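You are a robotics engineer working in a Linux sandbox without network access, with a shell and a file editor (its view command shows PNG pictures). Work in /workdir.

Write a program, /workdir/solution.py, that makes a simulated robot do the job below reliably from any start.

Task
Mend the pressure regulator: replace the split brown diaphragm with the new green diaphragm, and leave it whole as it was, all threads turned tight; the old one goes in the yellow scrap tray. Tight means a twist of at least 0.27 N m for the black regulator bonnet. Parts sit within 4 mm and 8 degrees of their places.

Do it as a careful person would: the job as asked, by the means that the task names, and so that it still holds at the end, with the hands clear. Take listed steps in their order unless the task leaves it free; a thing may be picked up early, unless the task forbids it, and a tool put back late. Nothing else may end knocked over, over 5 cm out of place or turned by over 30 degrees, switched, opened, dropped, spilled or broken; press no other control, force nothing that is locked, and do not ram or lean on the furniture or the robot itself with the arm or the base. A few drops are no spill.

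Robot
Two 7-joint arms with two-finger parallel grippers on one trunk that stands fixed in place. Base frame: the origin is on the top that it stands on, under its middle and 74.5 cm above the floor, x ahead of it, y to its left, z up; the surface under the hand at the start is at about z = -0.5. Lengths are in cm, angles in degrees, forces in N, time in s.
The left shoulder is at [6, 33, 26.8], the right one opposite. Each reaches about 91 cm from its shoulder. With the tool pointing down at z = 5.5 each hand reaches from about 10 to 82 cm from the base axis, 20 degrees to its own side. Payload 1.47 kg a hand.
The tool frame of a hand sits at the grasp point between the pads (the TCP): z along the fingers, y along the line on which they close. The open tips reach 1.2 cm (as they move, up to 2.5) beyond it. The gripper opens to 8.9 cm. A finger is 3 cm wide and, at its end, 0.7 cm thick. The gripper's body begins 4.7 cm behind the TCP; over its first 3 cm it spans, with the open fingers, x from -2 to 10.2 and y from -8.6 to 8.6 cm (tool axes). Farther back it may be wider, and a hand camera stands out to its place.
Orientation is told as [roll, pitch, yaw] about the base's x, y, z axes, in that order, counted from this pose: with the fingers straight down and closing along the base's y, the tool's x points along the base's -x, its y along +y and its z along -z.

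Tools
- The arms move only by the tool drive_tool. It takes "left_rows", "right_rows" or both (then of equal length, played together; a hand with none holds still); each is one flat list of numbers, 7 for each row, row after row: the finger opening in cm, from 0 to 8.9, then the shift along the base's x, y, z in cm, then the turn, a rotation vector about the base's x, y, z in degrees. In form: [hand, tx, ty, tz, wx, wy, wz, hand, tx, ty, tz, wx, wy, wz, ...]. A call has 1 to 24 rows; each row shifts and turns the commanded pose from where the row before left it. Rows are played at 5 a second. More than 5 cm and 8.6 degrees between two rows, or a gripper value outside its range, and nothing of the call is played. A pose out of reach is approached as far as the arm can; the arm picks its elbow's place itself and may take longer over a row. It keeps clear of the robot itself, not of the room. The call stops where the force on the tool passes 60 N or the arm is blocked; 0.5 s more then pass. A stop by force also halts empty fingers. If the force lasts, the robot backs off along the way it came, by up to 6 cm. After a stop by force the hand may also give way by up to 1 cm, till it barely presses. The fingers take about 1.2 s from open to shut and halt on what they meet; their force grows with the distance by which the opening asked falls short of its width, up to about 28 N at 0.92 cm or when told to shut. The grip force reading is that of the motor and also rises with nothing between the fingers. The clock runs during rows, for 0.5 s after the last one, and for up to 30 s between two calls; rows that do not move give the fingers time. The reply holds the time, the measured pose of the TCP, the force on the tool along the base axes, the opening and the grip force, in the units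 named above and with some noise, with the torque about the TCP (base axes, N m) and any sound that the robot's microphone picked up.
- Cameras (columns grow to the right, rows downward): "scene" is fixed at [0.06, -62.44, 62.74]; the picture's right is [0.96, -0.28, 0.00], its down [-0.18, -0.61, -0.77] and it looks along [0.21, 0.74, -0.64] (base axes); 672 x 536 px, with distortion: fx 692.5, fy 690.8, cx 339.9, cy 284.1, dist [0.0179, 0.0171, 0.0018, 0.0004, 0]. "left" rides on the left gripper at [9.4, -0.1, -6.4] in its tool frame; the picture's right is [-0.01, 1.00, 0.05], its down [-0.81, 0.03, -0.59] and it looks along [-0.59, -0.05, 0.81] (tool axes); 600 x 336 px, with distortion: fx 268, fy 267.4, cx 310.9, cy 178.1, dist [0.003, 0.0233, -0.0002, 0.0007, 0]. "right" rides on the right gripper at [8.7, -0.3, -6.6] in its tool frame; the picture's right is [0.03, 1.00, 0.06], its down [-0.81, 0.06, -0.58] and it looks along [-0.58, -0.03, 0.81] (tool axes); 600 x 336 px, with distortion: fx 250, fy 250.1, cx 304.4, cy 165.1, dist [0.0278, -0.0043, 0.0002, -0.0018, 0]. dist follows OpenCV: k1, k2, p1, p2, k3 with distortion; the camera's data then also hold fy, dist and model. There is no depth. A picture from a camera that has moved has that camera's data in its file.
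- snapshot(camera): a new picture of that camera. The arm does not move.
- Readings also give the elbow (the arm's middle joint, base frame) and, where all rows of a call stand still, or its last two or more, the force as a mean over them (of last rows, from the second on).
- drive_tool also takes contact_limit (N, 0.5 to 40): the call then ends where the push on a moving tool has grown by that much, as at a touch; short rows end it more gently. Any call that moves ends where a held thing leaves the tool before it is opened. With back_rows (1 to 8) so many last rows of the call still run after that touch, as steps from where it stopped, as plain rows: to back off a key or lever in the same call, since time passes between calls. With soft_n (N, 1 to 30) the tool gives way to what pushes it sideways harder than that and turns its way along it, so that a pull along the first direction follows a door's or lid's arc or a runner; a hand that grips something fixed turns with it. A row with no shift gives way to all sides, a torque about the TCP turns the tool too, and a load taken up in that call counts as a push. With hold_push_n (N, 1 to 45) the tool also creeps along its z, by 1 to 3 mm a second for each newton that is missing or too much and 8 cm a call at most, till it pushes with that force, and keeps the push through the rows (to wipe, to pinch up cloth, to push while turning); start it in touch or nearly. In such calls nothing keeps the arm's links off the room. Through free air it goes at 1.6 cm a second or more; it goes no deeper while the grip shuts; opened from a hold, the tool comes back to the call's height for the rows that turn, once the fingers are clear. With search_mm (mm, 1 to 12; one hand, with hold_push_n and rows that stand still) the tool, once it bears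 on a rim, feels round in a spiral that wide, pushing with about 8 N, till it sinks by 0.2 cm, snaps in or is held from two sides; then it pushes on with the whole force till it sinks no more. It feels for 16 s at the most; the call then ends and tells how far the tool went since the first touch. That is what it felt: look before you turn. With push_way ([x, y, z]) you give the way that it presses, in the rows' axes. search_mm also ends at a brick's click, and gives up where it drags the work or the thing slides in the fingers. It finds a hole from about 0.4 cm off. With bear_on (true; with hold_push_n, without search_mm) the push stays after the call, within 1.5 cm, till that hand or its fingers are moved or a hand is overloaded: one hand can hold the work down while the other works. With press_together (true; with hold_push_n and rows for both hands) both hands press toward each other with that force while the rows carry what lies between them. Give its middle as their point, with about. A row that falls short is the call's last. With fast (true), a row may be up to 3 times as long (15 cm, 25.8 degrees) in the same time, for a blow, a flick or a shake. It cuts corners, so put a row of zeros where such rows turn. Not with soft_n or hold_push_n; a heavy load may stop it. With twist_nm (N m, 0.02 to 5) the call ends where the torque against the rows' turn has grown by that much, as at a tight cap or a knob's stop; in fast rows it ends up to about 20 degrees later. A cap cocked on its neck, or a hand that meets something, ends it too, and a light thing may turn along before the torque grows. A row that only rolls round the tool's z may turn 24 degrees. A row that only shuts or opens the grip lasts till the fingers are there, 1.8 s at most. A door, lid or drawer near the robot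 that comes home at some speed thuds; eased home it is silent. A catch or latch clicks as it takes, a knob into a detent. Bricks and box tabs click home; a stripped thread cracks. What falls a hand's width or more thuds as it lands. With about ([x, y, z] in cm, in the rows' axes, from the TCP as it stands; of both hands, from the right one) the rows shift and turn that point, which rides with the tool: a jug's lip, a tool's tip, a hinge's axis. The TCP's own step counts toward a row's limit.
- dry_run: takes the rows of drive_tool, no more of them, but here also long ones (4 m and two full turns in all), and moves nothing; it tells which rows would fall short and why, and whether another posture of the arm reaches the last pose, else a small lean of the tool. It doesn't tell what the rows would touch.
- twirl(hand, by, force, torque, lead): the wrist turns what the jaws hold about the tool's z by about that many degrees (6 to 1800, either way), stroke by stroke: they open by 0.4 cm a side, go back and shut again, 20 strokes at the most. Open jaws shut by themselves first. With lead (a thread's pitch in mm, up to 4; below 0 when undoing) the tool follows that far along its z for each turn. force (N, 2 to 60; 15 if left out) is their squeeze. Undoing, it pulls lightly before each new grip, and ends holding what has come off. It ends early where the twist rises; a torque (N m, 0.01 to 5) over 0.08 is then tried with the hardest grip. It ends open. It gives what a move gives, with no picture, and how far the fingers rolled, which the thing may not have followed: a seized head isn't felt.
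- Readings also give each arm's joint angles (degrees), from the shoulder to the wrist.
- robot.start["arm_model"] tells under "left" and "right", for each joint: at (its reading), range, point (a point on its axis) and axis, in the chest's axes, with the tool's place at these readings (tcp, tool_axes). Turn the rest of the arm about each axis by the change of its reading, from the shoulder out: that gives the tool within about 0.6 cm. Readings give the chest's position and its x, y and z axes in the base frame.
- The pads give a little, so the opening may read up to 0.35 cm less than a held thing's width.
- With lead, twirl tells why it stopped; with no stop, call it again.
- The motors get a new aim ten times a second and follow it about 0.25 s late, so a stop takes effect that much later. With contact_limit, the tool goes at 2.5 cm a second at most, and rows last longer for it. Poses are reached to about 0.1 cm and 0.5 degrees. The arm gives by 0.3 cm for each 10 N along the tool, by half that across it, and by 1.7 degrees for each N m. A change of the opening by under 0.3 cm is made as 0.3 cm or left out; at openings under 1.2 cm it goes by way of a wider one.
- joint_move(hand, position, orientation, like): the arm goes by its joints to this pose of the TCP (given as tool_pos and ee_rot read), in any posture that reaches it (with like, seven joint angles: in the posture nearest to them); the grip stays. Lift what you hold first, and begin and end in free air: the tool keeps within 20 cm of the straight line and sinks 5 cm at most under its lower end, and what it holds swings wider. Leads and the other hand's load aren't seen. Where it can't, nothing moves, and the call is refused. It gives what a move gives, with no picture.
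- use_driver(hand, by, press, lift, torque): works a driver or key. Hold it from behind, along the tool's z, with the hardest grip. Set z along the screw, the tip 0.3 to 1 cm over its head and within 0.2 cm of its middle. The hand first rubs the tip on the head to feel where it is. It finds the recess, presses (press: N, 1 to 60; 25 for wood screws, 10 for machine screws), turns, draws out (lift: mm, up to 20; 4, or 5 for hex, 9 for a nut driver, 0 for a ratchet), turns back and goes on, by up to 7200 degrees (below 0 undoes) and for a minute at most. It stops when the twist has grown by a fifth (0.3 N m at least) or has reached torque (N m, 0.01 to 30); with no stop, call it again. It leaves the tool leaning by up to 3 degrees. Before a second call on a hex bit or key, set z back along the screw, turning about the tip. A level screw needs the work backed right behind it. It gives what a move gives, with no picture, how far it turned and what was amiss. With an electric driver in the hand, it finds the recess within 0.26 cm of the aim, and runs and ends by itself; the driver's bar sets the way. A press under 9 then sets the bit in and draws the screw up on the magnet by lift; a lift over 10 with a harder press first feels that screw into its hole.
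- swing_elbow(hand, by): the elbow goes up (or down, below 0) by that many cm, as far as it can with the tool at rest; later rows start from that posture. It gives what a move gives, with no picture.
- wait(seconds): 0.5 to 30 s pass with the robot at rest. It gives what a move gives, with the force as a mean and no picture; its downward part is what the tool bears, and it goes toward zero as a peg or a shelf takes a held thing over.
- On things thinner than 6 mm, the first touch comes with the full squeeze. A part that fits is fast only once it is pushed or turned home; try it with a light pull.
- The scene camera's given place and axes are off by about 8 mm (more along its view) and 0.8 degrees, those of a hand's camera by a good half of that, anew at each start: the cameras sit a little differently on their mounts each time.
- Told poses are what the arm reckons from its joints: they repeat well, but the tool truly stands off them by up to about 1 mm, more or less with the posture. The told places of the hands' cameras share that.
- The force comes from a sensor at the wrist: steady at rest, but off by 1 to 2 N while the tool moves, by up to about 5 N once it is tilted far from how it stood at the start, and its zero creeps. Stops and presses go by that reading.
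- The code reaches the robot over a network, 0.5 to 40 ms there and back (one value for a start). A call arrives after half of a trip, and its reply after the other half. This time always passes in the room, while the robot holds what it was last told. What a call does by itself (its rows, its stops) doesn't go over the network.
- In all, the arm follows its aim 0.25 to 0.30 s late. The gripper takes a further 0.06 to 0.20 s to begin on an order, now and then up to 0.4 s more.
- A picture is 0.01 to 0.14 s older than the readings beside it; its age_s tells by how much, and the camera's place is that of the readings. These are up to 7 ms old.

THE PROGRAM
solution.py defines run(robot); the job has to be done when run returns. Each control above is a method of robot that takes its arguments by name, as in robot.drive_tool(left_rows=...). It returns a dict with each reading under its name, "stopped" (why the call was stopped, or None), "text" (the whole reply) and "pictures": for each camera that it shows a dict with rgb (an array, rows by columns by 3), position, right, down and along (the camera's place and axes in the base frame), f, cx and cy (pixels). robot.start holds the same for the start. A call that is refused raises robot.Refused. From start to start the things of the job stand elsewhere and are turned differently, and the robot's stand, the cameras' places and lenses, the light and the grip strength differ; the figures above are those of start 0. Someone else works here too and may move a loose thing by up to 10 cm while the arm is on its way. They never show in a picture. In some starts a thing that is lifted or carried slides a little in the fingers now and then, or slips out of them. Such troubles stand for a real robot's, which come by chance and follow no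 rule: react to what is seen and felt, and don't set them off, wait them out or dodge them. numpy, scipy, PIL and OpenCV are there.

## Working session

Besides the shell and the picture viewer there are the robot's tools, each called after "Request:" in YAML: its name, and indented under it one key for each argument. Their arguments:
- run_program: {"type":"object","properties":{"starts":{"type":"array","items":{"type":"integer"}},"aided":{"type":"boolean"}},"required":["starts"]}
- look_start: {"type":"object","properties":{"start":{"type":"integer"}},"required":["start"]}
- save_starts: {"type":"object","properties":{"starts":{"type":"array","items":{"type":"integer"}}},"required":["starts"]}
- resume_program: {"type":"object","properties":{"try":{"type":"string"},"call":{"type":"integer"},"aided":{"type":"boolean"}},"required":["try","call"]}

Start 0 reads:
time: 0.0
left_tool_pos: [33.5, 20.3, 34.64]
left_ee_rot: [0.0, 0.0, 0.0]
left_wrist_force: [-0.2, -0.1, -0.2]
left_wrist_torque: [0.01, -0.03, 0.0]
left_finger_gap: 8.88
left_gripper_force: 0.1
left_joint angles: [39.2, -34.7, -10.1, 128.0, -5.8, 86.3, -148.7]
left_elbow: [-3.0, 41.6, 53.79]
right_tool_pos: [37.66, -10.79, 38.93]
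right_ee_rot: [0.0, 0.0, -0.1]
right_wrist_force: [-0.1, -0.1, 0.0]
right_wrist_torque: [0.01, -0.02, 0.0]
right_finger_gap: 8.88
right_gripper_force: 0.2
right_joint angles: [53.3, -17.2, -14.7, 107.3, -4.3, 89.3, -140.7]
right_elbow: [4.79, -36.88, 56.31]
chest position: [-0.0, 0.01, 26.8]
chest axes: [[1.0, -0.0003, 0.0], [0.0003, 1.0, 0.0], [0.0, 0.0, 1.0]]
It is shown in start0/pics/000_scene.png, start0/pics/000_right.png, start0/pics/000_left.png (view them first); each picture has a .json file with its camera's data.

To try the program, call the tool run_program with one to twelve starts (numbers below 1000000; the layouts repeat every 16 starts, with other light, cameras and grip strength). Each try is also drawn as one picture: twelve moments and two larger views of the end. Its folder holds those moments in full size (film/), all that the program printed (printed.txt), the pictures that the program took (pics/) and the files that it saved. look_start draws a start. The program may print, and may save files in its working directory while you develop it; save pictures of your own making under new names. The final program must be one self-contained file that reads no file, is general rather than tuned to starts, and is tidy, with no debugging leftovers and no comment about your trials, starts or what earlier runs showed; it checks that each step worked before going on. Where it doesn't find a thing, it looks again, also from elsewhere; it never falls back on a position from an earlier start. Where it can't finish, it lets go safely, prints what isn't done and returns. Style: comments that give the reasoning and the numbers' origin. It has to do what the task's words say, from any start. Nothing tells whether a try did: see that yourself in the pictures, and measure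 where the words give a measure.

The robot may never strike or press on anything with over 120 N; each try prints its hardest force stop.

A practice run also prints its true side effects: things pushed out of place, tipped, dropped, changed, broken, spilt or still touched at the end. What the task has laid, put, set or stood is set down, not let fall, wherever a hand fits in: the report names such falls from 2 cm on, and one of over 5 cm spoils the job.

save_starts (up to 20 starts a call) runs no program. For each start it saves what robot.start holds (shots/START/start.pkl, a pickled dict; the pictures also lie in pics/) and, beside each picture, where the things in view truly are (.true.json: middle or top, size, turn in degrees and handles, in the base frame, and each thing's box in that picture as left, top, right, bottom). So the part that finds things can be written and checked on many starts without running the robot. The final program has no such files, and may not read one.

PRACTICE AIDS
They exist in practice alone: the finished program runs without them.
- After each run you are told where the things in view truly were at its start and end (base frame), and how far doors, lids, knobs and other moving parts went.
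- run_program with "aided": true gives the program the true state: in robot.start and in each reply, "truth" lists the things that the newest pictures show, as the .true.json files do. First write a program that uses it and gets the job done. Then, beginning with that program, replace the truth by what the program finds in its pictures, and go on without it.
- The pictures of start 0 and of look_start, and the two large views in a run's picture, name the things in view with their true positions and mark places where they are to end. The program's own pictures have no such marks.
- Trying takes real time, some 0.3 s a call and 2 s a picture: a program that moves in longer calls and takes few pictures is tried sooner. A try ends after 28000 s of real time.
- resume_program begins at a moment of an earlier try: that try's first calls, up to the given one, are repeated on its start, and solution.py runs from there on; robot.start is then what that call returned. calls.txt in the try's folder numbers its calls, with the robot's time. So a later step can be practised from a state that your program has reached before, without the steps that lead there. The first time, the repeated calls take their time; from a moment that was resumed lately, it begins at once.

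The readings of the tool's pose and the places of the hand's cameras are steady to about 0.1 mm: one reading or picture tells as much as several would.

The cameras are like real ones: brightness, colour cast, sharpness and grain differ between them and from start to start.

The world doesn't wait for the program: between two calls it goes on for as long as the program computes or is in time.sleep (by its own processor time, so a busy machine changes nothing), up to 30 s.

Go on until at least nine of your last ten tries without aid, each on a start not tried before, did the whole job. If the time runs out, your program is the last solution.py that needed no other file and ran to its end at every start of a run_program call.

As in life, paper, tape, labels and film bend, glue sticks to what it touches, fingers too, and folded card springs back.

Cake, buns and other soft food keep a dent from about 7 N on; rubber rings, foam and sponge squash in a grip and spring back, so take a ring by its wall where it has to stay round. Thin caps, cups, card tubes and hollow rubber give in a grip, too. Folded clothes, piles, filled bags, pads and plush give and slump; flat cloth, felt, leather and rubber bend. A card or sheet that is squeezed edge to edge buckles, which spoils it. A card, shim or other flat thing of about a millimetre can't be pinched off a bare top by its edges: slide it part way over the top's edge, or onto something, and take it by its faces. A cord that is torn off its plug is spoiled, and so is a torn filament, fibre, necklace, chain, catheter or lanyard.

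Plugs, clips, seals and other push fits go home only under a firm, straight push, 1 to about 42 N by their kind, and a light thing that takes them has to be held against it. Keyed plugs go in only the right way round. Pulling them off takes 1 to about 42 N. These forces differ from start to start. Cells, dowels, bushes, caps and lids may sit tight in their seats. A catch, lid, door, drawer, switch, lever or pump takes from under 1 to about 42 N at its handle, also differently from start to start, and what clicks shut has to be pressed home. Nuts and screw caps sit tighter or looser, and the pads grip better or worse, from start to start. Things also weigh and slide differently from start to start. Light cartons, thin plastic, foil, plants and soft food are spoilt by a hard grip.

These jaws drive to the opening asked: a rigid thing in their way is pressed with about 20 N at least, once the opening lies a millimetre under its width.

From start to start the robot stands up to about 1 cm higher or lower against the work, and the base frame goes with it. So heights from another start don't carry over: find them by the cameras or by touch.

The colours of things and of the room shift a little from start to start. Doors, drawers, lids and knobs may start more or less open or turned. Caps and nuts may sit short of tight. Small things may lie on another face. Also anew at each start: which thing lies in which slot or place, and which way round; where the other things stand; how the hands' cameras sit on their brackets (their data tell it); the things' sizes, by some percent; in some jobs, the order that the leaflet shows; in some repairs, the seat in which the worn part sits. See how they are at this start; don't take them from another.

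```bash
cd /workdir; ls -laR . | head -60; cat start0/pics/*.json
```

```text
.:
total 16
drwxr-xr-x  4 agent agent 4096 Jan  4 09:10 .
drwxr-xr-x 22 root  root  4096 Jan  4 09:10 ..
drwxr-xr-x  2 agent agent 4096 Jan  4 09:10 pics
drwxr-xr-x  3 agent agent 4096 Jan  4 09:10 start0

./pics:
total 8
drwxr-xr-x 2 agent agent 4096 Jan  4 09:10 .
drwxr-xr-x 4 agent agent 4096 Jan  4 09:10 ..

./start0:
total 12
drwxr-xr-x 3 agent agent 4096 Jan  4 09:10 .
drwxr-xr-x 4 agent agent 4096 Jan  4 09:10 ..
drwxr-xr-x 2 agent agent 4096 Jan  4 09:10 pics

./start0/pics:
total 1008
drwxr-xr-x 2 agent agent   4096 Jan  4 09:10 .
drwxr-xr-x 3 agent agent   4096 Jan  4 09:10 ..
-rw-r--r-- 1 agent agent    269 Jan  1  1970 000_left.json
-rw-r--r-- 1 agent agent 322792 Jan  1  1970 000_left.png
-rw-r--r-- 1 agent agent    274 Jan  1  1970 000_right.json
-rw-r--r-- 1 agent agent 255754 Jan  1  1970 000_right.png
-rw-r--r-- 1 agent agent    270 Jan  1  1970 000_scene.json
-rw-r--r-- 1 agent agent 426573 Jan  1  1970 000_scene.png
{"position": [24.15, 20.33, 40.97], "right": [0.0063, 0.9985, -0.054], "down": [0.8084, 0.0267, 0.588], "along": [0.5886, -0.0474, -0.807], "f": 268.0, "cx": 310.9, "cy": 178.1, "fy": 267.4, "dist": [0.003, 0.0233, -0.0002, 0.0007, 0], "model": "radial", "age_s": 0.02}{"position": [28.9, -11.0, 45.44], "right": [-0.0246, 0.9979, -0.0601], "down": [0.8112, 0.055, 0.5821], "along": [0.5842, -0.0344, -0.8109], "f": 250.0, "cx": 304.4, "cy": 165.1, "fy": 250.1, "dist": [0.0278, -0.0043, 0.0002, -0.0018, 0], "model": "radial", "age_s": 0.038}{"position": [0.06, -62.44, 62.74], "right": [0.9613, -0.2753, 0.0], "down": [-0.1754, -0.6124, -0.7708], "along": [0.2122, 0.741, -0.6371], "f": 692.5, "cx": 339.9, "cy": 284.1, "fy": 690.8, "dist": [0.0179, 0.0171, 0.0018, 0.0004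, 0], "model": "radial", "age_s": 0.02}
```

View /workdir/start0/pics/000_scene.png

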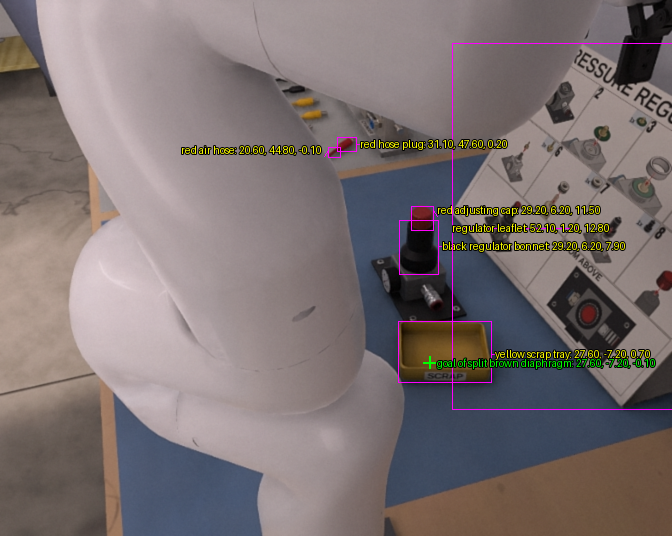

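View /workdir/start0/pics/000_right.png

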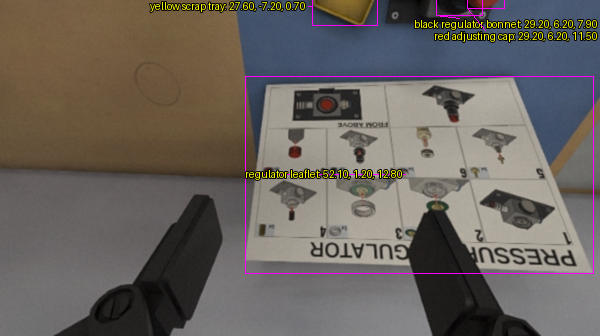

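View /workdir/start0/pics/000_left.png

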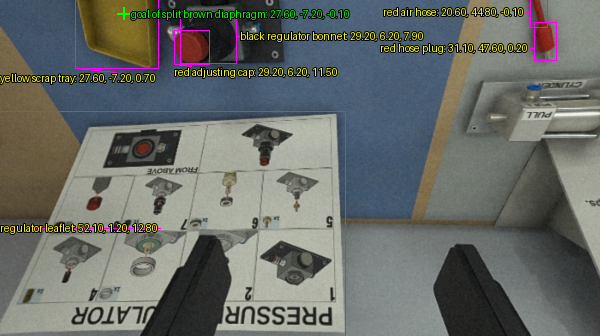

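Request:
save_starts:
  starts: [0,1,2,3,4,5,6,7]

```text
shots/0: start.pkl, pics/000_scene.true.json, pics/000_right.true.json, pics/000_left.true.json
shots/1: start.pkl, pics/000_scene.true.json, pics/000_right.true.json, pics/000_left.true.json
shots/2: start.pkl, pics/000_scene.true.json, pics/000_right.true.json, pics/000_left.true.json
shots/3: start.pkl, pics/000_scene.true.json, pics/000_right.true.json, pics/000_left.true.json
shots/4: start.pkl, pics/000_scene.true.json, pics/000_right.true.json, pics/000_left.true.json
shots/5: start.pkl, pics/000_scene.true.json, pics/000_right.true.json, pics/000_left.true.json
shots/6: start.pkl, pics/000_scene.true.json, pics/000_right.true.json, pics/000_left.true.json
shots/7: start.pkl, pics/000_scene.true.json, pics/000_right.true.json, pics/000_left.true.json
```

Request:
look_start:
  start: 1

```text
time: 0.0
left_tool_pos: [23.71, 68.92, 36.39]
left_ee_rot: [0.0, 0.0, 0.0]
left_wrist_force: [-0.1, 0.0, -0.1]
left_wrist_torque: [0.0, -0.01, 0.0]
left_finger_gap: 8.88
left_gripper_force: 0.0
left_joint angles: [-96.0, -16.8, 26.9, 109.8, 7.5, 85.3, 109.2]
left_elbow: [8.78, 29.31, 56.19]
right_tool_pos: [46.16, 2.7, 30.71]
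right_ee_rot: [0.0, 0.0, 0.1]
right_wrist_force: [0.0, 0.0, 0.0]
right_wrist_torque: [0.0, 0.0, 0.0]
right_finger_gap: 8.88
right_gripper_force: 0.0
right_joint angles: [32.8, 11.8, 10.1, 89.5, -2.1, 78.9, -137.0]
right_elbow: [14.8, -26.19, 54.4]
chest position: [0.02, 0.01, 26.8]
chest axes: [[1.0, 0.0, 0.0], [0.0, 1.0, 0.0], [0.0, 0.0, 1.0]]
pictures: runs/002_start1/pics/000_scene.png, runs/002_start1/pics/000_right.png, runs/002_start1/pics/000_left.png
```

```bash
cd /workdir; for s in 0 1; do for c in scene left right; do echo $s $c; cat shots/$s/pics/000_$c.true.json; echo; done; done; python3 -c "
import pickle
d=pickle.load(open('shots/0/start.pkl','rb'))
for k,v in d.items():
    if k=='pictures':
        for c,p in v.items(): print(c,{a:(b if a!='rgb' else b.shape) for a,b in p.items()})
    else: print(k,repr(v))
"; nproc; free -g; pip list 2>/dev/null
```

```text
0 scene
{"time_s": 0.0, "things": [{"name": "black regulator bonnet", "centre": [29.2, 6.2, 7.9], "size": [5.0, 5.0, 7.4], "yaw": -89.0, "tilt": 0, "foot_top_z": [4.2, 11.6], "box": [399, 220, 438, 274]}, {"name": "red adjusting cap", "centre": [29.2, 6.2, 11.5], "size": [2.7, 2.7, 1.9], "yaw": -89.0, "tilt": 0, "foot_top_z": [10.5, 12.4], "box": [411, 206, 433, 230]}, {"name": "yellow scrap tray", "top": [27.6, -7.2, -0.1], "size": [9.8, 7.2], "yaw": -18.0}, {"name": "regulator leaflet", "centre": [52.1, 1.2, 12.8], "size": [42.2, 19.3, 26.6], "yaw": -86.0, "tilt": 0, "foot_top_z": [-0.5, 26.1], "box": [452, 43, 700, 409]}, {"name": "yellow scrap tray", "centre": [27.6, -7.2, 0.7], "size": [10.7, 8.2, 2.3], "yaw": -18.0, "tilt": 0, "foot_top_z": [-0.5, 1.8], "box": [398, 321, 491, 382]}, {"name": "red hose plug", "centre": [31.1, 47.6, 0.2], "size": [1.5, 1.5, 4.7], "yaw": -55.0, "tilt": 90, "foot_top_z":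 [-0.5, 1.0], "box": [337, 137, 356, 151]}, {"name": "red air hose", "centre": [20.6, 44.8, -0.1], "corners": [[15.2, 43.3, -0.2], [17.8, 39.5, -0.2], [29.3, 46.4, 0.2], [23.2, 53.1, 0.2]], "top_z": 0.2, "box": [328, 147, 340, 157]}]}
0 left
{"time_s": 0.0, "things": [{"name": "black regulator bonnet", "centre": [29.2, 6.2, 7.9], "size": [5.0, 5.0, 7.4], "yaw": -89.0, "tilt": 0, "foot_top_z": [4.2, 11.6], "box": [180, 11, 236, 63]}, {"name": "red adjusting cap", "centre": [29.2, 6.2, 11.5], "size": [2.7, 2.7, 1.9], "yaw": -89.0, "tilt": 0, "foot_top_z": [10.5, 12.4], "box": [174, 30, 209, 64]}, {"name": "yellow scrap tray", "top": [27.6, -7.2, -0.1], "size": [9.8, 7.2], "yaw": -18.0}, {"name": "regulator leaflet", "centre": [52.1, 1.2, 12.8], "size": [42.2, 19.3, 26.6], "yaw": -86.0, "tilt": 0, "foot_top_z": [-0.5, 26.1], "box": [-6, 111, 345, 341]}, {"name": "yellow scrap tray", "centre": [27.6, -7.2, 0.7], "size": [10.7, 8.2, 2.3], "yaw": -18.0, "tilt": 0, "foot_top_z": [-0.5, 1.8], "box": [75, -6, 158, 68]}, {"name": "red hose plug", "centre": [31.1, 47.6, 0.2], "size": [1.5, 1.5, 4.7], "yaw": -55.0, "tilt": 90, "foot_top_z": [-0.5, 1.0], "box": [534, 22, 556, 60]}, {"name": "red air hose", "centre": [20.6, 44.8, -0.1], "corners": [[15.2, 43.3, -0.2], [17.8, 39.5, -0.2], [29.3, 46.4, 0.2], [23.2, 53.1, 0.2]], "top_z": 0.2, "box": [530, -6, 547, 27]}]}
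0 right
{"time_s": 0.0, "things": [{"name": "black regulator bonnet", "centre": [29.2, 6.2, 7.9], "size": [5.0, 5.0, 7.4], "yaw": -89.0, "tilt": 0, "foot_top_z": [4.2, 11.6], "box": [436, -8, 482, 15]}, {"name": "red adjusting cap", "centre": [29.2, 6.2, 11.5], "size": [2.7, 2.7, 1.9], "yaw": -89.0, "tilt": 0, "foot_top_z": [10.5, 12.4], "box": [467, -8, 504, 8]}, {"name": "yellow scrap tray", "top": [27.6, -7.2, -0.1], "size": [9.8, 7.2], "yaw": -18.0}, {"name": "regulator leaflet", "centre": [52.1, 1.2, 12.8], "size": [42.2, 19.3, 26.6], "yaw": -86.0, "tilt": 0, "foot_top_z": [-0.5, 26.1], "box": [245, 76, 593, 273]}, {"name": "yellow scrap tray", "centre": [27.6, -7.2, 0.7], "size": [10.7, 8.2, 2.3], "yaw": -18.0, "tilt": 0, "foot_top_z": [-0.5, 1.8], "box": [312, -7, 377, 25]}, {"name": "red hose plug", "centre": [31.1, 47.6, 0.2], "size": [1.5, 1.5, 4.7], "yaw": -55.0, "tilt": 90, "foot_top_z": [-0.5, 1.0]}, {"name": "red air hose", "centre": [20.6, 44.8, -0.1], "corners": [[15.2, 43.3, -0.2], [17.8, 39.5, -0.2], [29.3, 46.4, 0.2], [23.2, 53.1, 0.2]], "top_z": 0.2}]}
1 scene
{"time_s": 0.0, "things": [{"name": "new green diaphragm", "centre": [26.2, -14.2, -0.1], "size": [3.8, 3.8, 1.6], "yaw": 40.0, "tilt": 0, "foot_top_z": [-0.9, 0.7], "box": [480, 360, 510, 388]}, {"name": "black regulator bonnet", "centre": [20.8, 14.4, 7.9], "size": [5.2, 5.2, 7.8], "yaw": -86.0, "tilt": 0, "foot_top_z": [4.0, 11.8], "box": [277, 233, 317, 284]}, {"name": "red adjusting cap", "centre": [20.8, 14.4, 11.6], "size": [2.8, 2.8, 2.0], "yaw": -86.0, "tilt": 0, "foot_top_z": [10.6, 12.6], "box": [283, 222, 307, 249]}, {"name": "yellow scrap tray", "top": [17.3, -2.1, -0.5], "size": [10.1, 7.6], "yaw": -81.0}, {"name": "regulator leaflet", "centre": [44.1, 16.4, 12.8], "size": [43.3, 19.9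, 27.4], "yaw": -86.0, "tilt": 0, "foot_top_z": [-0.9, 26.5], "box": [235, -23, 576, 290]}, {"name": "yellow hose plug", "centre": [17.9, 68.9, -0.2], "size": [1.5, 1.5, 4.7], "yaw": -86.0, "tilt": 90, "foot_top_z": [-0.9, 0.6], "box": [19, 122, 33, 136]}, {"name": "red hose plug", "centre": [18.3, 62.4, -0.2], "size": [1.5, 1.5, 4.7], "yaw": -86.0, "tilt": 90, "foot_top_z": [-0.9, 0.6]}, {"name": "yellow hose plug", "centre": [17.5, 74.9, -0.2], "size": [1.5, 1.5, 4.7], "yaw": -86.0, "tilt": 90, "foot_top_z": [-0.9, 0.6], "box": [-6, 101, 19, 121]}, {"name": "hose chart", "centre": [42.7, 86.0, 11.5], "size": [39.3, 18.0, 24.8], "yaw": -86.0, "tilt": 0, "foot_top_z": [-0.9, 23.9], "box": [-21, -23, 190, 46]}, {"name": "red hose plug", "centre": [18.7, 56.4, -0.2], "size": [1.5, 1.5, 4.7], "yaw": -86.0, "tilt": 90, "foot_top_z": [-0.9, 0.6]}, {"name": "yellow air hose", "centre": [8.0, 71.2, -0.5], "corners": [[2.8, 73.3, -0.6], [2.4, 68.8, -0.6], [15.7, 68.7, -0.2], [15.4, 74.7, -0.2]], "top_z": -0.2, "box": [-22, 118, 22, 165]}, {"name": "red air hose", "centre": [8.8, 58.8, -0.5], "corners": [[3.0, 60.4, -0.6], [3.2, 56.4, -0.6], [16.5, 56.3, -0.2], [16.2, 62.2, -0.2]], "top_z": -0.2, "box": [10, 173, 43, 206]}, {"name": "yellow scrap tray", "centre": [17.3, -2.1, 0.2], "size": [11.1, 8.8, 2.2], "yaw": -81.0, "tilt": 0, "foot_top_z": [-0.9, 1.3], "box": [329, 321, 432, 415]}]}
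1 left
{"time_s": 0.0, "things": [{"name": "new green diaphragm", "centre": [26.2, -14.2, -0.1], "size": [3.8, 3.8, 1.6], "yaw": 40.0, "tilt": 0, "foot_top_z": [-0.9, 0.7]}, {"name": "black regulator bonnet", "centre": [20.8, 14.4, 7.9], "size": [5.2, 5.2, 7.8], "yaw": -86.0, "tilt": 0, "foot_top_z": [4.0, 11.8]}, {"name": "red adjusting cap", "centre": [20.8, 14.4, 11.6], "size": [2.8, 2.8, 2.0], "yaw": -86.0, "tilt": 0, "foot_top_z": [10.6, 12.6]}, {"name": "yellow scrap tray", "top": [17.3, -2.1, -0.5], "size": [10.1, 7.6], "yaw": -81.0}, {"name": "regulator leaflet", "centre": [44.1, 16.4, 12.8], "size": [43.3, 19.9, 27.4], "yaw": -86.0, "tilt": 0, "foot_top_z": [-0.9, 26.5], "box": [-23, 118, 161, 325]}, {"name": "yellow hose plug", "centre": [17.9, 68.9, -0.2], "size": [1.5, 1.5, 4.7], "yaw": -86.0, "tilt": 90, "foot_top_z": [-0.9, 0.6], "box": [291, 8, 302, 45]}, {"name": "red hose plug", "centre": [18.3, 62.4, -0.2], "size": [1.5, 1.5, 4.7], "yaw": -86.0, "tilt": 90, "foot_top_z": [-0.9, 0.6], "box": [246, 11, 259, 47]}, {"name": "yellow hose plug", "centre": [17.5, 74.9, -0.2], "size": [1.5, 1.5, 4.7], "yaw": -86.0, "tilt": 90, "foot_top_z": [-0.9, 0.6], "box": [332, 4, 343, 41]}, {"name": "hose chart", "centre": [42.7, 86.0, 11.5], "size": [39.3, 18.0, 24.8], "yaw": -86.0, "tilt": 0, "foot_top_z": [-0.9, 23.9], "box": [280, 117, 586, 304]}, {"name": "red hose plug", "centre": [18.7, 56.4, -0.2], "size": [1.5, 1.5, 4.7], "yaw": -86.0, "tilt": 90, "foot_top_z": [-0.9, 0.6], "box": [205, 13, 219, 50]}, {"name": "yellow air hose", "centre": [8.0, 71.2, -0.5], "corners": [[2.8, 73.3, -0.6], [2.4, 68.8, -0.6], [15.7, 68.7, -0.2], [15.4, 74.7, -0.2]], "top_z": -0.2, "box": [292, -9, 340, 8]}, {"name": "red air hose", "centre": [8.8, 58.8, -0.5], "corners": [[3.0, 60.4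, -0.6], [3.2, 56.4, -0.6], [16.5, 56.3, -0.2], [16.2, 62.2, -0.2]], "top_z": -0.2, "box": [201, -9, 252, 14]}, {"name": "yellow scrap tray", "centre": [17.3, -2.1, 0.2], "size": [11.1, 8.8, 2.2], "yaw": -81.0, "tilt": 0, "foot_top_z": [-0.9, 1.3]}]}
1 right
{"time_s": 0.0, "things": [{"name": "new green diaphragm", "centre": [26.2, -14.2, -0.1], "size": [3.8, 3.8, 1.6], "yaw": 40.0, "tilt": 0, "foot_top_z": [-0.9, 0.7]}, {"name": "black regulator bonnet", "centre": [20.8, 14.4, 7.9], "size": [5.2, 5.2, 7.8], "yaw": -86.0, "tilt": 0, "foot_top_z": [4.0, 11.8]}, {"name": "red adjusting cap", "centre": [20.8, 14.4, 11.6], "size": [2.8, 2.8, 2.0], "yaw": -86.0, "tilt": 0, "foot_top_z": [10.6, 12.6]}, {"name": "yellow scrap tray", "top": [17.3, -2.1, -0.5], "size": [10.1, 7.6], "yaw": -81.0}, {"name": "regulator leaflet", "centre": [44.1, 16.4, 12.8], "size": [43.3, 19.9, 27.4], "yaw": -86.0, "tilt": 0, "foot_top_z": [-0.9, 26.5], "box": [188, -13, 625, 249]}, {"name": "yellow hose plug", "centre": [17.9, 68.9, -0.2], "size": [1.5, 1.5, 4.7], "yaw": -86.0, "tilt": 90, "foot_top_z": [-0.9, 0.6]}, {"name": "red hose plug", "centre": [18.3, 62.4, -0.2], "size": [1.5, 1.5, 4.7], "yaw": -86.0, "tilt": 90, "foot_top_z": [-0.9, 0.6]}, {"name": "yellow hose plug", "centre": [17.5, 74.9, -0.2], "size": [1.5, 1.5, 4.7], "yaw": -86.0, "tilt": 90, "foot_top_z": [-0.9, 0.6]}, {"name": "hose chart", "centre": [42.7, 86.0, 11.5], "size": [39.3, 18.0, 24.8], "yaw": -86.0, "tilt": 0, "foot_top_z": [-0.9, 23.9]}, {"name": "red hose plug", "centre": [18.7, 56.4, -0.2], "size": [1.5, 1.5, 4.7], "yaw": -86.0, "tilt": 90, "foot_top_z": [-0.9, 0.6]}, {"name": "yellow air hose", "centre": [8.0, 71.2, -0.5], "corners": [[2.8, 73.3, -0.6], [2.4, 68.8, -0.6], [15.7, 68.7, -0.2], [15.4, 74.7, -0.2]], "top_z":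 -0.2}, {"name": "red air hose", "centre": [8.8, 58.8, -0.5], "corners": [[3.0, 60.4, -0.6], [3.2, 56.4, -0.6], [16.5, 56.3, -0.2], [16.2, 62.2, -0.2]], "top_z": -0.2}, {"name": "yellow scrap tray", "centre": [17.3, -2.1, 0.2], "size": [11.1, 8.8, 2.2], "yaw": -81.0, "tilt": 0, "foot_top_z": [-0.9, 1.3]}]}
stopped None
text 'time: 0.0\nleft_tool_pos: [33.5, 20.3, 34.64]\nleft_ee_rot: [0.0, 0.0, 0.0]\nleft_wrist_force: [-0.2, -0.1, -0.2]\nleft_wrist_torque: [0.01, -0.03, 0.0]\nleft_finger_gap: 8.88\nleft_gripper_force: 0.1\nleft_joint angles: [39.2, -34.7, -10.1, 128.0, -5.8, 86.3, -148.7]\nleft_elbow: [-3.0, 41.6, 53.79]\nright_tool_pos: [37.66, -10.79, 38.93]\nright_ee_rot: [0.0, 0.0, -0.1]\nright_wrist_force: [-0.1, -0.1, 0.0]\nright_wrist_torque: [0.01, -0.02, 0.0]\nright_finger_gap: 8.88\nright_gripper_force: 0.2\nright_joint angles: [53.3, -17.2, -14.7, 107.3, -4.3, 89.3, -140.7]\nright_elbow: [4.79, -36.88, 56.31]\nchest position: [-0.0, 0.01, 26.8]\nchest axes: [[1.0, -0.0003, 0.0], [0.0003, 1.0, 0.0], [0.0, 0.0, 1.0]]'
time 0.0
left_tool_pos [33.5, 20.3, 34.64]
left_ee_rot [0.0, 0.0, 0.0]
left_wrist_force [-0.2, -0.1, -0.2]
left_wrist_torque [0.01, -0.03, 0.0]
left_finger_gap 8.88
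left_gripper_force 0.1
left_joint angles [39.2, -34.7, -10.1, 128.0, -5.8, 86.3, -148.7]
left_elbow [-3.0, 41.6, 53.79]
right_tool_pos [37.66, -10.79, 38.93]
right_ee_rot [0.0, 0.0, -0.1]
right_wrist_force [-0.1, -0.1, 0.0]
right_wrist_torque [0.01, -0.02, 0.0]
right_finger_gap 8.88
right_gripper_force 0.2
right_joint angles [53.3, -17.2, -14.7, 107.3, -4.3, 89.3, -140.7]
right_elbow [4.79, -36.88, 56.31]
chest position [-0.0, 0.01, 26.8]
chest axes [[1.0, -0.0003, 0.0], [0.0003, 1.0, 0.0], [0.0, 0.0, 1.0]]
scene {'position': array([ 6.000e-02, -6.244e+01,  6.274e+01]), 'right': array([ 0.9613, -0.2753,  0.    ]), 'down': array([-0.1754, -0.6124, -0.7708]), 'along': array([ 0.2122,  0.741 , -0.6371]), 'f': 692.5, 'cx': 339.9, 'cy': 284.1, 'fy': 690.8, 'dist': array([0.0179, 0.0171, 0.0018, 0.0004, 0.    ]), 'model': 'radial', 'age_s': 0.02, 'rgb': (536, 672, 3)}
right {'position': array([ 28.9 , -11.  ,  45.44]), 'right': array([-0.0246,  0.9979, -0.0601]), 'down': array([0.8112, 0.055 , 0.5821]), 'along': array([ 0.5842, -0.0344, -0.8109]), 'f': 250.0, 'cx': 304.4, 'cy': 165.1, 'fy': 250.1, 'dist': array([ 0.0278, -0.0043,  0.0002, -0.0018,  0.    ]), 'model': 'radial', 'age_s': 0.038, 'rgb': (336, 600, 3)}
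left {'position': array([24.15, 20.33, 40.97]), 'right': array([ 0.0063,  0.9985, -0.054 ]), 'down': array([0.8084, 0.0267, 0.588 ]), 'along': array([ 0.5886, -0.0474, -0.807 ]), 'f': 268.0, 'cx': 310.9, 'cy': 178.1, 'fy': 267.4, 'dist': array([ 0.003 ,  0.0233, -0.0002,  0.0007,  0.    ]), 'model': 'radial', 'age_s': 0.02, 'rgb': (336, 600, 3)}
arm_model {'left': {'at': [39.23, -34.72, -10.13, 128.02, -5.76, 86.27, -148.74], 'range': [[-175.0, 175.0], [-116.0, 118.0], [-175.0, 175.0], [-3.0, 181.0], [-175.0, 175.0], [-95.0, 178.0], [-175.0, 175.0]], 'point': [[6.0, 33.0, 0.0], [6.0, 33.0, 0.0], [-6.93, 43.55, 24.09], [-3.05, 41.58, 27.03], [27.0, 24.26, 32.51], [27.0, 24.26, 32.51], [33.5, 20.32, 22.82]], 'axis': [[0.0, 0.0, -1.0], [0.6324, 0.7747, 0.0], [0.4412, -0.3602, -0.8219], [0.5105, 0.854, -0.1002], [-0.8532, 0.5176, 0.0645], [0.5187, 0.855, -0.0001], [-0.0004, 0.0003, 1.0]], 'slides': [False, False, False, False, False, False, False], 'tcp': [33.5, 20.31, 7.84], 'tool_axes': [[-1.0, -0.0003, -0.0004], [-0.0003, 1.0, -0.0003], [0.0004, -0.0003, -1.0]]}, 'right': {'at': [53.26, -17.2, -14.72, 107.33, -4.31, 89.32, -140.73], 'range': [[-175.0, 175.0], [-116.0, 118.0], [-175.0, 175.0], [-3.0, 181.0], [-175.0, 175.0], [-95.0, 178.0], [-175.0, 175.0]], 'point': [[6.0, -33.0, 0.0], [6.0, -33.0, 0.0], [0.82, -39.94, 27.99], [4.79, -36.85, 29.49], [31.76, -15.59, 36.83], [31.76, -15.59, 36.83], [37.65, -10.78, 27.13]], 'axis': [[0.0, 0.0, 1.0], [-0.8014, 0.5981, 0.0], [-0.1768, -0.2369, 0.9553], [-0.6299, 0.7731, 0.0751], [0.7746, 0.6323, -0.0116], [-0.6323, 0.7747, 0.0001], [0.0002, 0.0002, -1.0]], 'slides': [False, False, False, False, False, False, False], 'tcp': [37.65, -10.78, 12.15], 'tool_axes': [[-1.0, 0.0008, -0.0002], [0.0008, 1.0, 0.0002], [0.0002, 0.0002, -1.0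]]}}
2
               total        used        free      shared  buff/cache   available
Mem:               3           0           3           0           0           3
Swap:              0           0           0
```

```bash
cd /workdir; cat > mont.py <<'E'
import sys
from PIL import Image
def mont(files,out,cols,scale=1):
    ims=[Image.open(f).convert('RGB') for f in files]
    ims=[i.resize((int(i.width*scale),int(i.height*scale)),Image.LANCZOS) for i in ims]
    w=max(i.width for i in ims);h=max(i.height for i in ims)
    rows=(len(ims)+cols-1)//cols
    M=Image.new('RGB',(w*cols,h*rows))
    for k,i in enumerate(ims): M.paste(i,(w*(k%cols),h*(k//cols)))
    M.save(out)
if __name__=='__main__':
    mont(sys.argv[4:],sys.argv[1],int(sys.argv[2]),float(sys.argv[3]))
E
python3 mont.py pics/m1.png 3 0.9 shots/*/pics/000_scene.png
```

```text
(no output)
```

View /workdir/pics/m1.png

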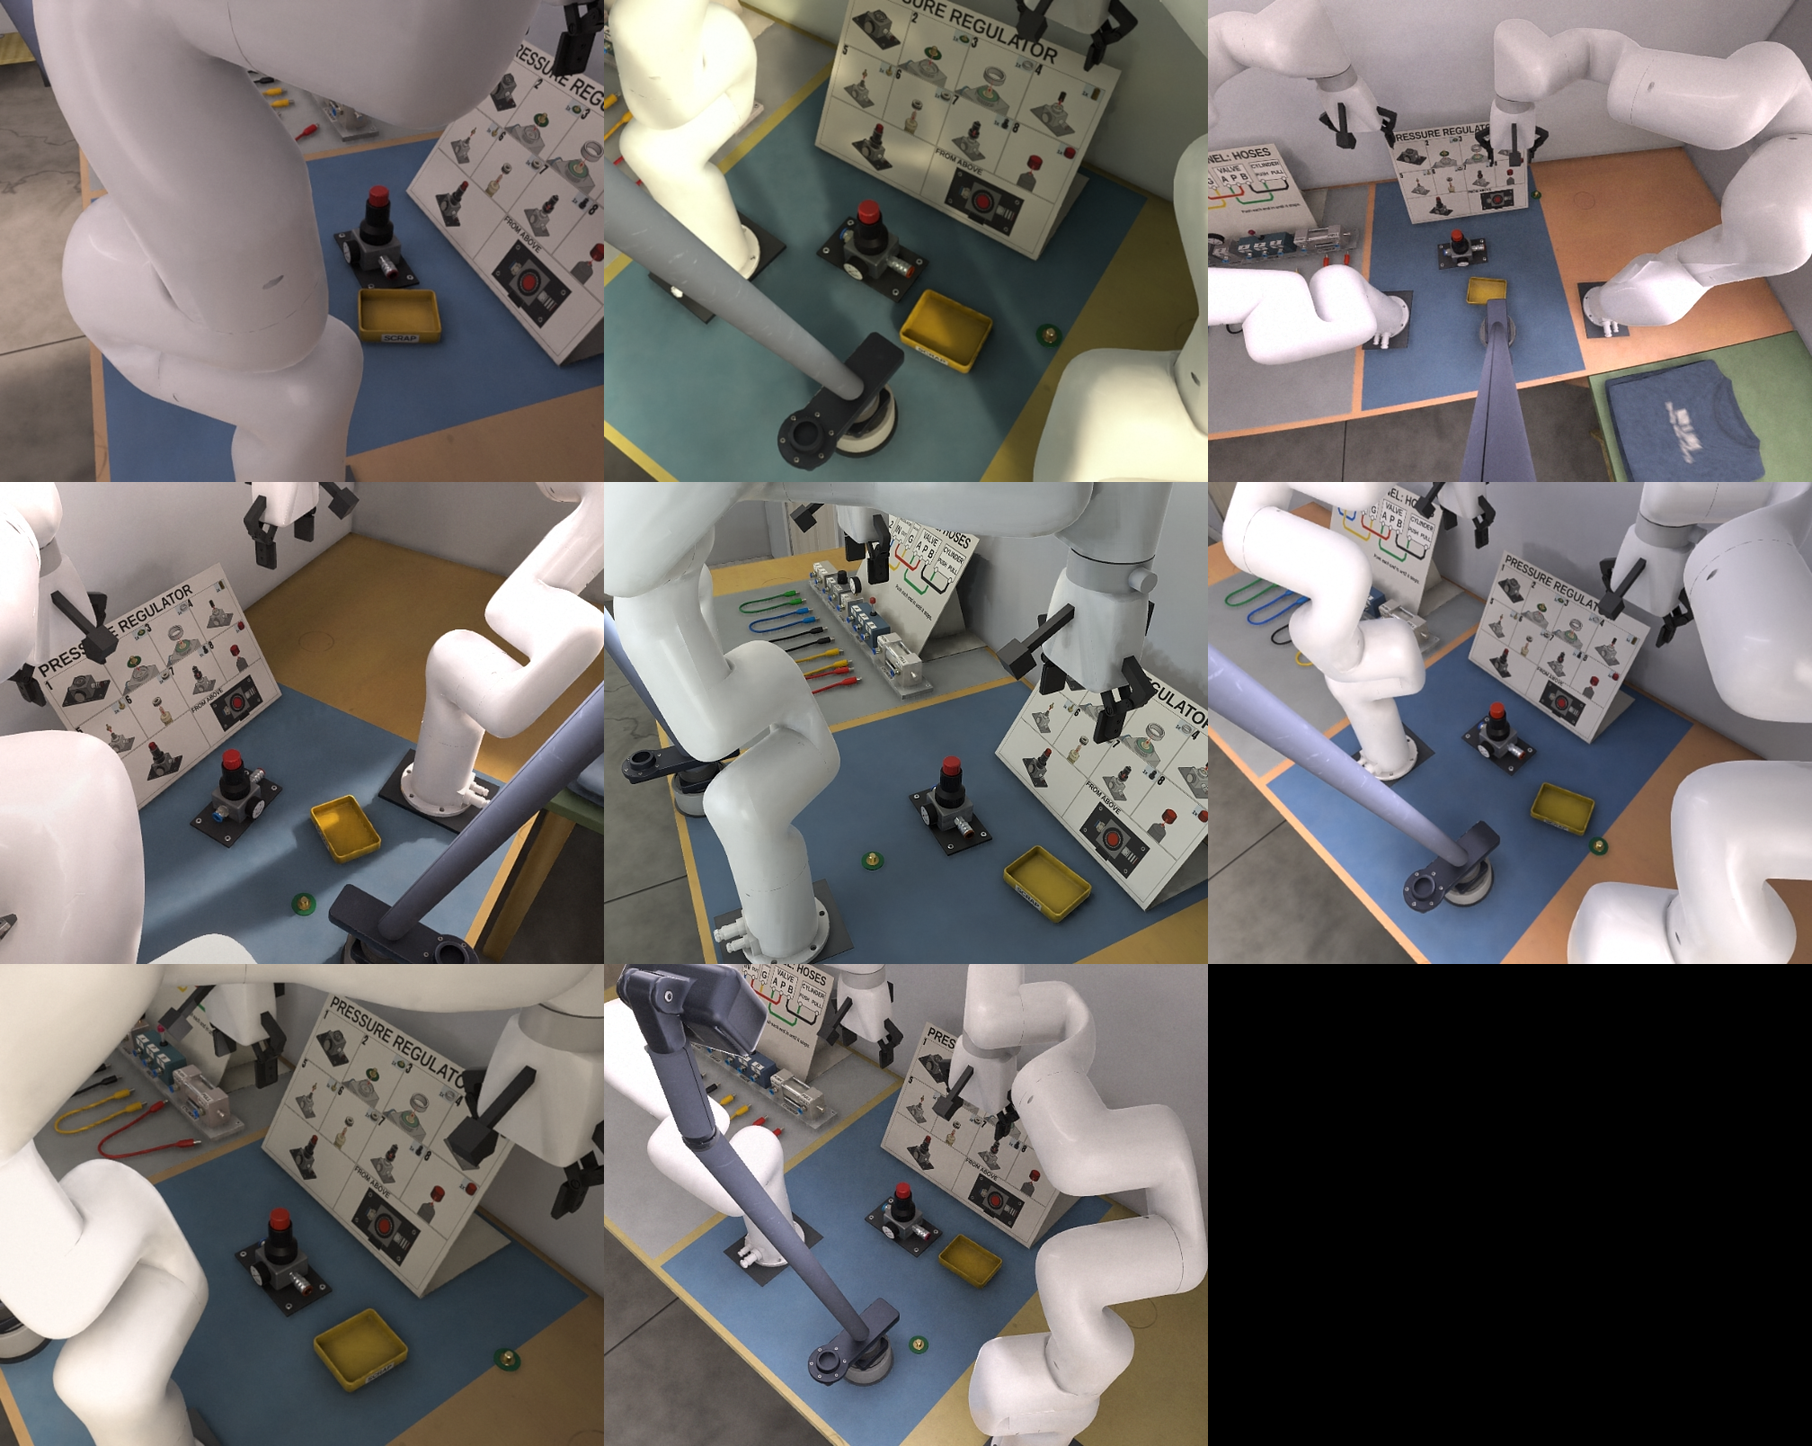

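Request:
save_starts:
  starts: [8,9,10,11,12,13,14,15,16,17,18,19,20,21,22,23]

```text
shots/8: start.pkl, pics/000_scene.true.json, pics/000_right.true.json, pics/000_left.true.json
shots/9: start.pkl, pics/000_scene.true.json, pics/000_right.true.json, pics/000_left.true.json
shots/10: start.pkl, pics/000_scene.true.json, pics/000_right.true.json, pics/000_left.true.json
shots/11: start.pkl, pics/000_scene.true.json, pics/000_right.true.json, pics/000_left.true.json
shots/12: start.pkl, pics/000_scene.true.json, pics/000_right.true.json, pics/000_left.true.json
shots/13: start.pkl, pics/000_scene.true.json, pics/000_right.true.json, pics/000_left.true.json
shots/14: start.pkl, pics/000_scene.true.json, pics/000_right.true.json, pics/000_left.true.json
shots/15: start.pkl, pics/000_scene.true.json, pics/000_right.true.json, pics/000_left.true.json
shots/16: start.pkl, pics/000_scene.true.json, pics/000_right.true.json, pics/000_left.true.json
shots/17: start.pkl, pics/000_scene.true.json, pics/000_right.true.json, pics/000_left.true.json
shots/18: start.pkl, pics/000_scene.true.json, pics/000_right.true.json, pics/000_left.true.json
shots/19: start.pkl, pics/000_scene.true.json, pics/000_right.true.json, pics/000_left.true.json
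shots/20: start.pkl, pics/000_scene.true.json, pics/000_right.true.json, pics/000_left.true.json
shots/21: start.pkl, pics/000_scene.true.json, pics/000_right.true.json, pics/000_left.true.json
shots/22: start.pkl, pics/000_scene.true.json, pics/000_right.true.json, pics/000_left.true.json
shots/23: start.pkl, pics/000_scene.true.json, pics/000_right.true.json, pics/000_left.true.json
```

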